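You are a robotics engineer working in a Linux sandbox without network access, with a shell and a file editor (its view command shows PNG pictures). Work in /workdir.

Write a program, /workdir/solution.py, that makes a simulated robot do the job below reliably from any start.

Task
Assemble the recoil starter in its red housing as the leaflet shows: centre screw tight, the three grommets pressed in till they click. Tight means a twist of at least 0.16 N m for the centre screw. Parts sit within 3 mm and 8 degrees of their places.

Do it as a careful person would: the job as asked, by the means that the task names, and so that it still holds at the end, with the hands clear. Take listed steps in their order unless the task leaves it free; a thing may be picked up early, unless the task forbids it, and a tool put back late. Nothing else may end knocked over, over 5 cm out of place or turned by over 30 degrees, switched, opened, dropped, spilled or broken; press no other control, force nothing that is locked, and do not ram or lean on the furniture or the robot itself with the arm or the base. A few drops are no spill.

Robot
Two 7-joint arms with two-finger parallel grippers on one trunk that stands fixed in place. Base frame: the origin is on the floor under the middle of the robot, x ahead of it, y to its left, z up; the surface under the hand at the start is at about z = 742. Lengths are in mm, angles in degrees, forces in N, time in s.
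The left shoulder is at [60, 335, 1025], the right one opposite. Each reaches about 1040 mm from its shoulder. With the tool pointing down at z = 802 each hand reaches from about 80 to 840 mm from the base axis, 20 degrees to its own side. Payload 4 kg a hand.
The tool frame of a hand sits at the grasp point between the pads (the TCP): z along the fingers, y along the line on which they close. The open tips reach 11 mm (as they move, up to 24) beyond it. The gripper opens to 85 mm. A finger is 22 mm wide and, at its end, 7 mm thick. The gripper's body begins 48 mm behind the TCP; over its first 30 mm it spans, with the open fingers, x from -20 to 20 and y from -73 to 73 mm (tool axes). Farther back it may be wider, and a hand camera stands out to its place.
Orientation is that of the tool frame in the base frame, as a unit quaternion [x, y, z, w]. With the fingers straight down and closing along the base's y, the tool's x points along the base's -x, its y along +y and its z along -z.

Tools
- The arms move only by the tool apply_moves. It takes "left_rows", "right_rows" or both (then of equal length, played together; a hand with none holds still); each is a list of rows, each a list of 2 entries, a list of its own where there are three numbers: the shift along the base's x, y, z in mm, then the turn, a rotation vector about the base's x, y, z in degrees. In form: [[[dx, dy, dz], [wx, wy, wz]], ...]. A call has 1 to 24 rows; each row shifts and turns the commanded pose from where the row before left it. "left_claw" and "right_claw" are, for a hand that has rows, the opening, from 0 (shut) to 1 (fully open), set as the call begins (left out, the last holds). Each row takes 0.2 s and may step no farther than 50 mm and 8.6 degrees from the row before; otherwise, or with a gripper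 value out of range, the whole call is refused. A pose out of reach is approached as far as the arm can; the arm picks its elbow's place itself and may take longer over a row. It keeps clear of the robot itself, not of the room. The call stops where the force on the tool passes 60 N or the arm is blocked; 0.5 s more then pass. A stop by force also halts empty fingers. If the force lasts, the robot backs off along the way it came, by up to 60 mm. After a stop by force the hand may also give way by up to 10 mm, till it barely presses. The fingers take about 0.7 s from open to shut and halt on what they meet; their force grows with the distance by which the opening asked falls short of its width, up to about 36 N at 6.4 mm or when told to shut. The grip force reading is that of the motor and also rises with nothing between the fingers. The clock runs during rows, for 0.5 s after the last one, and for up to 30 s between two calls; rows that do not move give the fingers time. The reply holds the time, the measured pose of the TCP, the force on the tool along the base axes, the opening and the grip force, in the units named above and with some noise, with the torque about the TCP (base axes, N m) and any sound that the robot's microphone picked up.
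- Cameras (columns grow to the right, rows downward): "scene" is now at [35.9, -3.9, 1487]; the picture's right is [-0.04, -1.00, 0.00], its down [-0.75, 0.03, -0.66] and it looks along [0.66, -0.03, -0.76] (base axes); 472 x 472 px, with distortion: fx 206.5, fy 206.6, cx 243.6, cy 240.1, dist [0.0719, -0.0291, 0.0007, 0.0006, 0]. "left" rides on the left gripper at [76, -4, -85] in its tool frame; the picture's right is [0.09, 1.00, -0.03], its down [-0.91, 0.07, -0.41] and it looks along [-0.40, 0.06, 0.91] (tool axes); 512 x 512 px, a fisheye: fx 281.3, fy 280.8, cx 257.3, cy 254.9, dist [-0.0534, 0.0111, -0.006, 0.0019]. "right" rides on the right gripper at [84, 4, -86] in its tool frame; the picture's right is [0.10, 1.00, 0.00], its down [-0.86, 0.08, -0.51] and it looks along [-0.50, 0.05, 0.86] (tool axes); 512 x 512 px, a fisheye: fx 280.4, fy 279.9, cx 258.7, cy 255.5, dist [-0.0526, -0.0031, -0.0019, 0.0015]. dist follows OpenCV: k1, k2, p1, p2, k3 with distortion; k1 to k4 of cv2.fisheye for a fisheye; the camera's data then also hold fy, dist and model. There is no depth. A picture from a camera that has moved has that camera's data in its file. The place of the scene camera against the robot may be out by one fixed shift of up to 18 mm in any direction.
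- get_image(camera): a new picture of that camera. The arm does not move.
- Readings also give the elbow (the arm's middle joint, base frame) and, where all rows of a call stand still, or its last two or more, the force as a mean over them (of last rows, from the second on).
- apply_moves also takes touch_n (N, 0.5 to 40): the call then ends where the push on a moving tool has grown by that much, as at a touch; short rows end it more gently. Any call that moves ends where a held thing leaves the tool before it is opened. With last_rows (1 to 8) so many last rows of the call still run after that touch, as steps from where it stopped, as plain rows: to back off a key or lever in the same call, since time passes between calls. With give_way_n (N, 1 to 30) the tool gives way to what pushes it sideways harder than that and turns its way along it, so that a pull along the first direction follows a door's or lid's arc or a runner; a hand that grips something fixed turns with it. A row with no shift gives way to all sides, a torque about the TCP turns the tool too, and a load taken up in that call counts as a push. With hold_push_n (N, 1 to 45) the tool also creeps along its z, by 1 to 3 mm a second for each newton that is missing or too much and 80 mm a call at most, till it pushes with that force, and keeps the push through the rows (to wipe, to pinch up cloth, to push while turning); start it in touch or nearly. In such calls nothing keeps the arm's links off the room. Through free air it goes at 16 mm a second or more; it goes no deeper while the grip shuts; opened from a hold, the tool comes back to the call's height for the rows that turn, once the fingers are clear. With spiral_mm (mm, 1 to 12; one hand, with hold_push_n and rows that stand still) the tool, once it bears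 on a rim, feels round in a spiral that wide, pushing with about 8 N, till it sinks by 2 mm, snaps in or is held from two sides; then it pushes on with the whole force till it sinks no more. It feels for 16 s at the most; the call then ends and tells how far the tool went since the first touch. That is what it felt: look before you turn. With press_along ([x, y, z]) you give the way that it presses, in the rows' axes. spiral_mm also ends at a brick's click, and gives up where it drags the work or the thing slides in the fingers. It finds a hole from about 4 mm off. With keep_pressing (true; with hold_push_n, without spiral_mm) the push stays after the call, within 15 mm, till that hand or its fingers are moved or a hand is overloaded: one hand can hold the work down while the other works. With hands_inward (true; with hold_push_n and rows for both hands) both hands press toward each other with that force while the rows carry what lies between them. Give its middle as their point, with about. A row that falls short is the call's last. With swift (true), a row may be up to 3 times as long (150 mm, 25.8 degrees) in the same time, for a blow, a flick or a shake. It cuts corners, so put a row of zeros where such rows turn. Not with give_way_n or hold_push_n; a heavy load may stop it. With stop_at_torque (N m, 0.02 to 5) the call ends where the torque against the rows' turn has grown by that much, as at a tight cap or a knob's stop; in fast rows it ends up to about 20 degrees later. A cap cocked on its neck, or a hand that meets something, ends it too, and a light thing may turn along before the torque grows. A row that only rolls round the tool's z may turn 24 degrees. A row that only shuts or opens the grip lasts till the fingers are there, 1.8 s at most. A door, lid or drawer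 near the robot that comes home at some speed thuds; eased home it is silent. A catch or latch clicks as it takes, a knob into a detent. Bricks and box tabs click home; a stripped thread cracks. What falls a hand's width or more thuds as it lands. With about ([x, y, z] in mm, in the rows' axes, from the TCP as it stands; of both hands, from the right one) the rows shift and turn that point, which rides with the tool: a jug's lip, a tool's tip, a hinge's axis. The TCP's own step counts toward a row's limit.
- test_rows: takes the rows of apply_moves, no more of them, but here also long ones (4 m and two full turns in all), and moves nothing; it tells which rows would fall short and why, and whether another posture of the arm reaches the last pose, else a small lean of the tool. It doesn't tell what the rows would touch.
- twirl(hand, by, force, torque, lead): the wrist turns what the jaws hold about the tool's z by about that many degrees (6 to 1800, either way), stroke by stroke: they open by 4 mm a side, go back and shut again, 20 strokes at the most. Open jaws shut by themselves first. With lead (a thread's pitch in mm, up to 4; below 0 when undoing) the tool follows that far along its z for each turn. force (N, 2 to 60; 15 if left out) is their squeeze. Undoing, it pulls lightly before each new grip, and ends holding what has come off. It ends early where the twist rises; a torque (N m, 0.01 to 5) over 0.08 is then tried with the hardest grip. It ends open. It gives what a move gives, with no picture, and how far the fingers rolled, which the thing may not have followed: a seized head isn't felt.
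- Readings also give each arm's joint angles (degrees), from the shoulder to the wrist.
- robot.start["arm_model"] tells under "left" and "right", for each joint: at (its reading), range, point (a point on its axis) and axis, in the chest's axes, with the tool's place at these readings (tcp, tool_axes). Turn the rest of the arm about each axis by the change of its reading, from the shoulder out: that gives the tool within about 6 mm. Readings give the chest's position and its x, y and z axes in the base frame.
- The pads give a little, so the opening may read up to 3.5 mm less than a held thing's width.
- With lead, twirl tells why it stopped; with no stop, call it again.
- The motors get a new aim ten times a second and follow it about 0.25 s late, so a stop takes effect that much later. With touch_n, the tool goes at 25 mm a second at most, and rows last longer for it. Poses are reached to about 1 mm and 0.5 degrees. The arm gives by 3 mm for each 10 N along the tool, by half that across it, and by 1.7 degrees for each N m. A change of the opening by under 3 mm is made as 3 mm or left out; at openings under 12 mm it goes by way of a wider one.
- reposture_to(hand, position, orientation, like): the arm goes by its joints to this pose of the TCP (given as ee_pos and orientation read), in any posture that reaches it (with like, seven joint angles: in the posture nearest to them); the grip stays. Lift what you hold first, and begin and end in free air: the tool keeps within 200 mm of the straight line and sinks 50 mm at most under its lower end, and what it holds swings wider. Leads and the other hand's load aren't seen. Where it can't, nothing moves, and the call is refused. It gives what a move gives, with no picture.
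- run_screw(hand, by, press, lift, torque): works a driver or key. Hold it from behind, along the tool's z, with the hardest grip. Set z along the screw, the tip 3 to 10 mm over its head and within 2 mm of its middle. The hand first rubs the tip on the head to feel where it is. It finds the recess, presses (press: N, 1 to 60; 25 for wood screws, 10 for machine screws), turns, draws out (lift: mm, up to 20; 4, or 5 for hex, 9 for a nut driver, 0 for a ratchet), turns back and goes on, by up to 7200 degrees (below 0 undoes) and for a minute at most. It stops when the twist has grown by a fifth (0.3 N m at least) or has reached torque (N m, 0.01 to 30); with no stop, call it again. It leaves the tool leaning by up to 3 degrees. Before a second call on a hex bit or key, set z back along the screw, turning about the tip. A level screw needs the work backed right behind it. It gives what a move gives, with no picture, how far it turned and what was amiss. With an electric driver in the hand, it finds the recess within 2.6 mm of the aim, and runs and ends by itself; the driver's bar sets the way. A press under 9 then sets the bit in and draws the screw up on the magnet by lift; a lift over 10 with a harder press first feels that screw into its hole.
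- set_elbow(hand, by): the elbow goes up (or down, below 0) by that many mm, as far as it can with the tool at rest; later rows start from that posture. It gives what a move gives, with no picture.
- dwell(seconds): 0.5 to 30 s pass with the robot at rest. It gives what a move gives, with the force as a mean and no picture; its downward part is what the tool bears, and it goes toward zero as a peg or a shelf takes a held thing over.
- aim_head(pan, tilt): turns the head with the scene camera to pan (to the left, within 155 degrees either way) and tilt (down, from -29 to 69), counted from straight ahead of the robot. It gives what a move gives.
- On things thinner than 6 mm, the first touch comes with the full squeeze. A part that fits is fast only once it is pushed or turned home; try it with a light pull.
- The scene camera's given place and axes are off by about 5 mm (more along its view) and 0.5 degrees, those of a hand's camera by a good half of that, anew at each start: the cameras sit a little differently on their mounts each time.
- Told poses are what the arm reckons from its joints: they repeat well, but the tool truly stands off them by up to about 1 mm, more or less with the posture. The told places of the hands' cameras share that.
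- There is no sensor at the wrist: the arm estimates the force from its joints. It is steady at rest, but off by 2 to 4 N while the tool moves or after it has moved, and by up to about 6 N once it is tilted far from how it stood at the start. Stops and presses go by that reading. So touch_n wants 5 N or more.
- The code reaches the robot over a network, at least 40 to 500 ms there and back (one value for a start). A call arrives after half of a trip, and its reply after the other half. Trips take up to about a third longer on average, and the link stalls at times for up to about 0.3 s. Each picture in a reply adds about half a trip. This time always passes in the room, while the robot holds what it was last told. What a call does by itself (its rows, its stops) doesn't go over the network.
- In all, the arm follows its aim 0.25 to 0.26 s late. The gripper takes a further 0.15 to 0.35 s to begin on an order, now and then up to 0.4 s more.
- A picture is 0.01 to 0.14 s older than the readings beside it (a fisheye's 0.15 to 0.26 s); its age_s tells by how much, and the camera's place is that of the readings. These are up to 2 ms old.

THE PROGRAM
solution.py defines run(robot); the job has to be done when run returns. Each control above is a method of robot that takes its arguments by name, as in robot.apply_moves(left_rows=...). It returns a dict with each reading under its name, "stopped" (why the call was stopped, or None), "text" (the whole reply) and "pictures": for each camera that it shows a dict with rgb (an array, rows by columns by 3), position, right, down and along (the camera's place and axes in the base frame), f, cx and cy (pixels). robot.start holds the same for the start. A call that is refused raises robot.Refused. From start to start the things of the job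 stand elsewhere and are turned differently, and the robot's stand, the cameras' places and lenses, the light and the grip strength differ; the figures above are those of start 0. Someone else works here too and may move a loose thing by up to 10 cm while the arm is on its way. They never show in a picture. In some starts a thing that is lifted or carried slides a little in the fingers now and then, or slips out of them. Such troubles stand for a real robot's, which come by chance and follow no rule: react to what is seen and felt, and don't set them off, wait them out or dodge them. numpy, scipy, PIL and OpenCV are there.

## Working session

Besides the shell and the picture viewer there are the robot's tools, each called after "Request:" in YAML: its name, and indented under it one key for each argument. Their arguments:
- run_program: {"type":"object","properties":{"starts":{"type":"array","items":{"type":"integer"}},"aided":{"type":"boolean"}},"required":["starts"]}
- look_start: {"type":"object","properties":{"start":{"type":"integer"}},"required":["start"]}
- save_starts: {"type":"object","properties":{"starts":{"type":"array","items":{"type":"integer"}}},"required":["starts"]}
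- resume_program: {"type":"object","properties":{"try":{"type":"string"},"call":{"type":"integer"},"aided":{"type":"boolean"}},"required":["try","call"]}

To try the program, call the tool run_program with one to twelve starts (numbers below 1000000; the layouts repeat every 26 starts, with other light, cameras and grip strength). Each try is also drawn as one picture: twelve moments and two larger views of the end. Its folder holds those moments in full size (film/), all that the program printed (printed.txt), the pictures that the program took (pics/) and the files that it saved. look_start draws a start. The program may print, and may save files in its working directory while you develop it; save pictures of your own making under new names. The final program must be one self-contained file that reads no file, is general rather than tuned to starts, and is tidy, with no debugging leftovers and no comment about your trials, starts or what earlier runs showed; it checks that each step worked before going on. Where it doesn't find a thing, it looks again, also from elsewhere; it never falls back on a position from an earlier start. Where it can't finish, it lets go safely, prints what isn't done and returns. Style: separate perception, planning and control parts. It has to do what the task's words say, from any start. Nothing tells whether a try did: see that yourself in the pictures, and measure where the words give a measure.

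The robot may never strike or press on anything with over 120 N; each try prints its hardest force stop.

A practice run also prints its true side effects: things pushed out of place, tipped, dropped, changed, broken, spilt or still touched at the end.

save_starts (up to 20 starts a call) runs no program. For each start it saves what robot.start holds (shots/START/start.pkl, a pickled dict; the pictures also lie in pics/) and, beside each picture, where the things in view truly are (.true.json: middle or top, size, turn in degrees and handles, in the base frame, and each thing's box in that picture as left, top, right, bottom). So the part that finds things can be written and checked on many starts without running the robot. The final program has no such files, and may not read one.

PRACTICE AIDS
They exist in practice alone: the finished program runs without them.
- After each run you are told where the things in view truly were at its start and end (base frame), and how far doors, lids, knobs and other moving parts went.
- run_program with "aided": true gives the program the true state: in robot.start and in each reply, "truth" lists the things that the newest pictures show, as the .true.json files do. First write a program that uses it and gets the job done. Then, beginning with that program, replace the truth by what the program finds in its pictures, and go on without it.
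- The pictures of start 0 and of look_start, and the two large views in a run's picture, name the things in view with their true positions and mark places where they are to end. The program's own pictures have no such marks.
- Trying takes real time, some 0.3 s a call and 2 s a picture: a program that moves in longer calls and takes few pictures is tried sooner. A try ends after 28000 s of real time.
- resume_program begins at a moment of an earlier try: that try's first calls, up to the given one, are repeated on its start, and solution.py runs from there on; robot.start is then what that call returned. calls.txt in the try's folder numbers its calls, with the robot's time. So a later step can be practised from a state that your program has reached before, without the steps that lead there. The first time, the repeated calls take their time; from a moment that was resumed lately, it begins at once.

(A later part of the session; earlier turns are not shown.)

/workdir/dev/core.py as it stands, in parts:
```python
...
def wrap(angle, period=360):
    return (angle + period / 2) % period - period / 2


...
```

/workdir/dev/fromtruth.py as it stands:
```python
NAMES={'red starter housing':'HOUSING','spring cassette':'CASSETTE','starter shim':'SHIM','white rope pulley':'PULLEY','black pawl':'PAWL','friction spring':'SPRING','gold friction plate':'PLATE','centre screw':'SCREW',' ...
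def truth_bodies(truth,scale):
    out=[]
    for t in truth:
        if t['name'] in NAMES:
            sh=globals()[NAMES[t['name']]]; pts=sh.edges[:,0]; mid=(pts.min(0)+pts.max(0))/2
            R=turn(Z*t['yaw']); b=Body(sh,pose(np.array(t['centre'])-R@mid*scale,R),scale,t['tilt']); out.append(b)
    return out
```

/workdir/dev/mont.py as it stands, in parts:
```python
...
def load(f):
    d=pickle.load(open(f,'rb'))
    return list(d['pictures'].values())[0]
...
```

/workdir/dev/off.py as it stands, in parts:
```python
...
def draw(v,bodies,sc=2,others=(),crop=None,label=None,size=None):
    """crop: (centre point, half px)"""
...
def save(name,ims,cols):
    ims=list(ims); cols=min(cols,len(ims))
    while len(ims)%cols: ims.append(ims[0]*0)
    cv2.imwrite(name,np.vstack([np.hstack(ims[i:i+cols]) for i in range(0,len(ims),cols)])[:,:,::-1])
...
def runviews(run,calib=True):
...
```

```bash
cd /workdir/dev; python - <<'E'
from off import *
for run in ('011','013','014','015','020','021'):
    log=pickle.load(open(f'/workdir/runs/{run}_start53/log.pkl','rb')); out=[]
    for i,(n,kw,r) in enumerate(log):
        if n!='get_image': continue
        T={t['name']:t for t in r['truth'] if t['centre'][0]<600}
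        if 'red starter housing' not in T: continue
        h=T['red starter housing']['yaw']
        out.append('%d:'%h+'/'.join(str(int(wrap(T[k]['yaw']-h-o))) if k in T else '' for k,o in (('black pawl',0),('white rope pulley',180),('gold friction plate',64),('centre screw',0))))
    print(run,' '.join(out))
E
ls /workdir/*.png /workdir/dev/*.png /tmp/*.png 2>/dev/null | head -40 | tr '\n' ' '
```

```text
011 -109:-1/0/0/102 -114:-1/0/0/108 -147:-1/0/0/143 -170:-1/1/0/166 163:-1/1/1/-166 140:-1/1/1/-142 110:-1/1/0/-109 95:-1/1/1/118
013 95:/1/1/118 95:-1/1/1/-25 95:/1/0/-25 95:-1/1/0/-170 95:/0/0/-171 94:-1/1/0/88 94:/1/0/88 89:-1/1/-1/74
014 95:-2/0/0/123 69:-1/1/0/89 69:-2/0/-1/
015 95:0/0/0/99 94:-6/0/-1/79 92:-6/0/-2/76 91:-6/0/-3/73 90:-6/0/-3/72 89:-6/1/-3/70 90:-6/0/-4/68 88:-6/1/-4/66 88:-6/0/-5/64 85:-6/1/-5/63
020 95:/0/0/99 95:/0/0/99 95:/0/0/99 95:/0/0/99 95:/0/0/99 95:/0/0/99 95:/0/0/99 95:/0/0/99 95:/0/0/99 95:-6/0/0/99 95:-6/0/0/99 95:-6/0/0/99 95:-6/0/0/99 95:-6/0/0/99 95:-6/0/0/99 95:-6/0/0/101 95:-6/0/0/96 94:-5/1/1/95 94:-6/1/1/94 94:-6/1/1/91 94:-6/1/0/86 94:-6/1/0/81 94:-6/1/0/76 94:-6/0/-1/71 92:-6/0/-1/68 87:-6/1/-1/69
021 95:/0/0/99 95:/0/0/114 94:/1/1/105 94:/1/1/97 94:/1/-1/88 93:/1/-2/79 93:/1/-1/80 92:/0/-3/72 90:-33/0/-4/64 82:-33/1/-4/63 74:-33/1/-5/62 74:/1/-5/62 67:-33/1/-6/61 65:-33/1/-6/58 64:-33/0/-7/57 62:-33/0/-8/55 62:-33/1/-8/55 60:-33/0/-8/55 60:/0/-8/55 60:/0/-8/55 60:/0/-8/55
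/tmp/a.png /tmp/b.png 
```

```bash
cd /workdir/dev; python - <<'E'
from off import *
ims=[]
for run,sel in (('019',(0,1,2)),('020',(2,8,20)),('021',(0,1,4,7,9,16))):
    V,log=runviews(run+'_start53',calib=False); ks=sorted(V)
    for j in sel:
        v=V[ks[j]]; T={t['name']:t for t in v.truth if t['centre'][0]<600}
        p=T.get('black pawl'); c=np.array(T['gold friction plate']['centre'])
        print(run,ks[j],p and (np.array(p['centre'])-c,p['yaw'],p['tilt'],p['foot_top_z']))
        ims.append(draw(v,[],crop=(c-8*Z,55),size=300,label=run+' '+str(ks[j])))
save('/tmp/a.png',ims,4)
E
```

```text
019 6 (array([-8., 18., -9.]), 95.0, 0, [774.0, 781.0])
019 8 (array([-8., 18., -9.]), 95.0, 0, [774.0, 781.0])
019 11 (array([-8., 18., -9.]), 95.0, 0, [774.0, 781.0])
020 8 None
020 20 None
020 44 (array([-8., 19., -9.]), 88.0, 0, [774.0, 781.0])
021 5 None
021 11 None
021 41 None
021 72 None
021 92 (array([-8., 20., -8.]), 49.0, 5, [773.0, 782.0])
021 163 (array([ 0., 21., -8.]), 29.0, 5, [773.0, 782.0])
```

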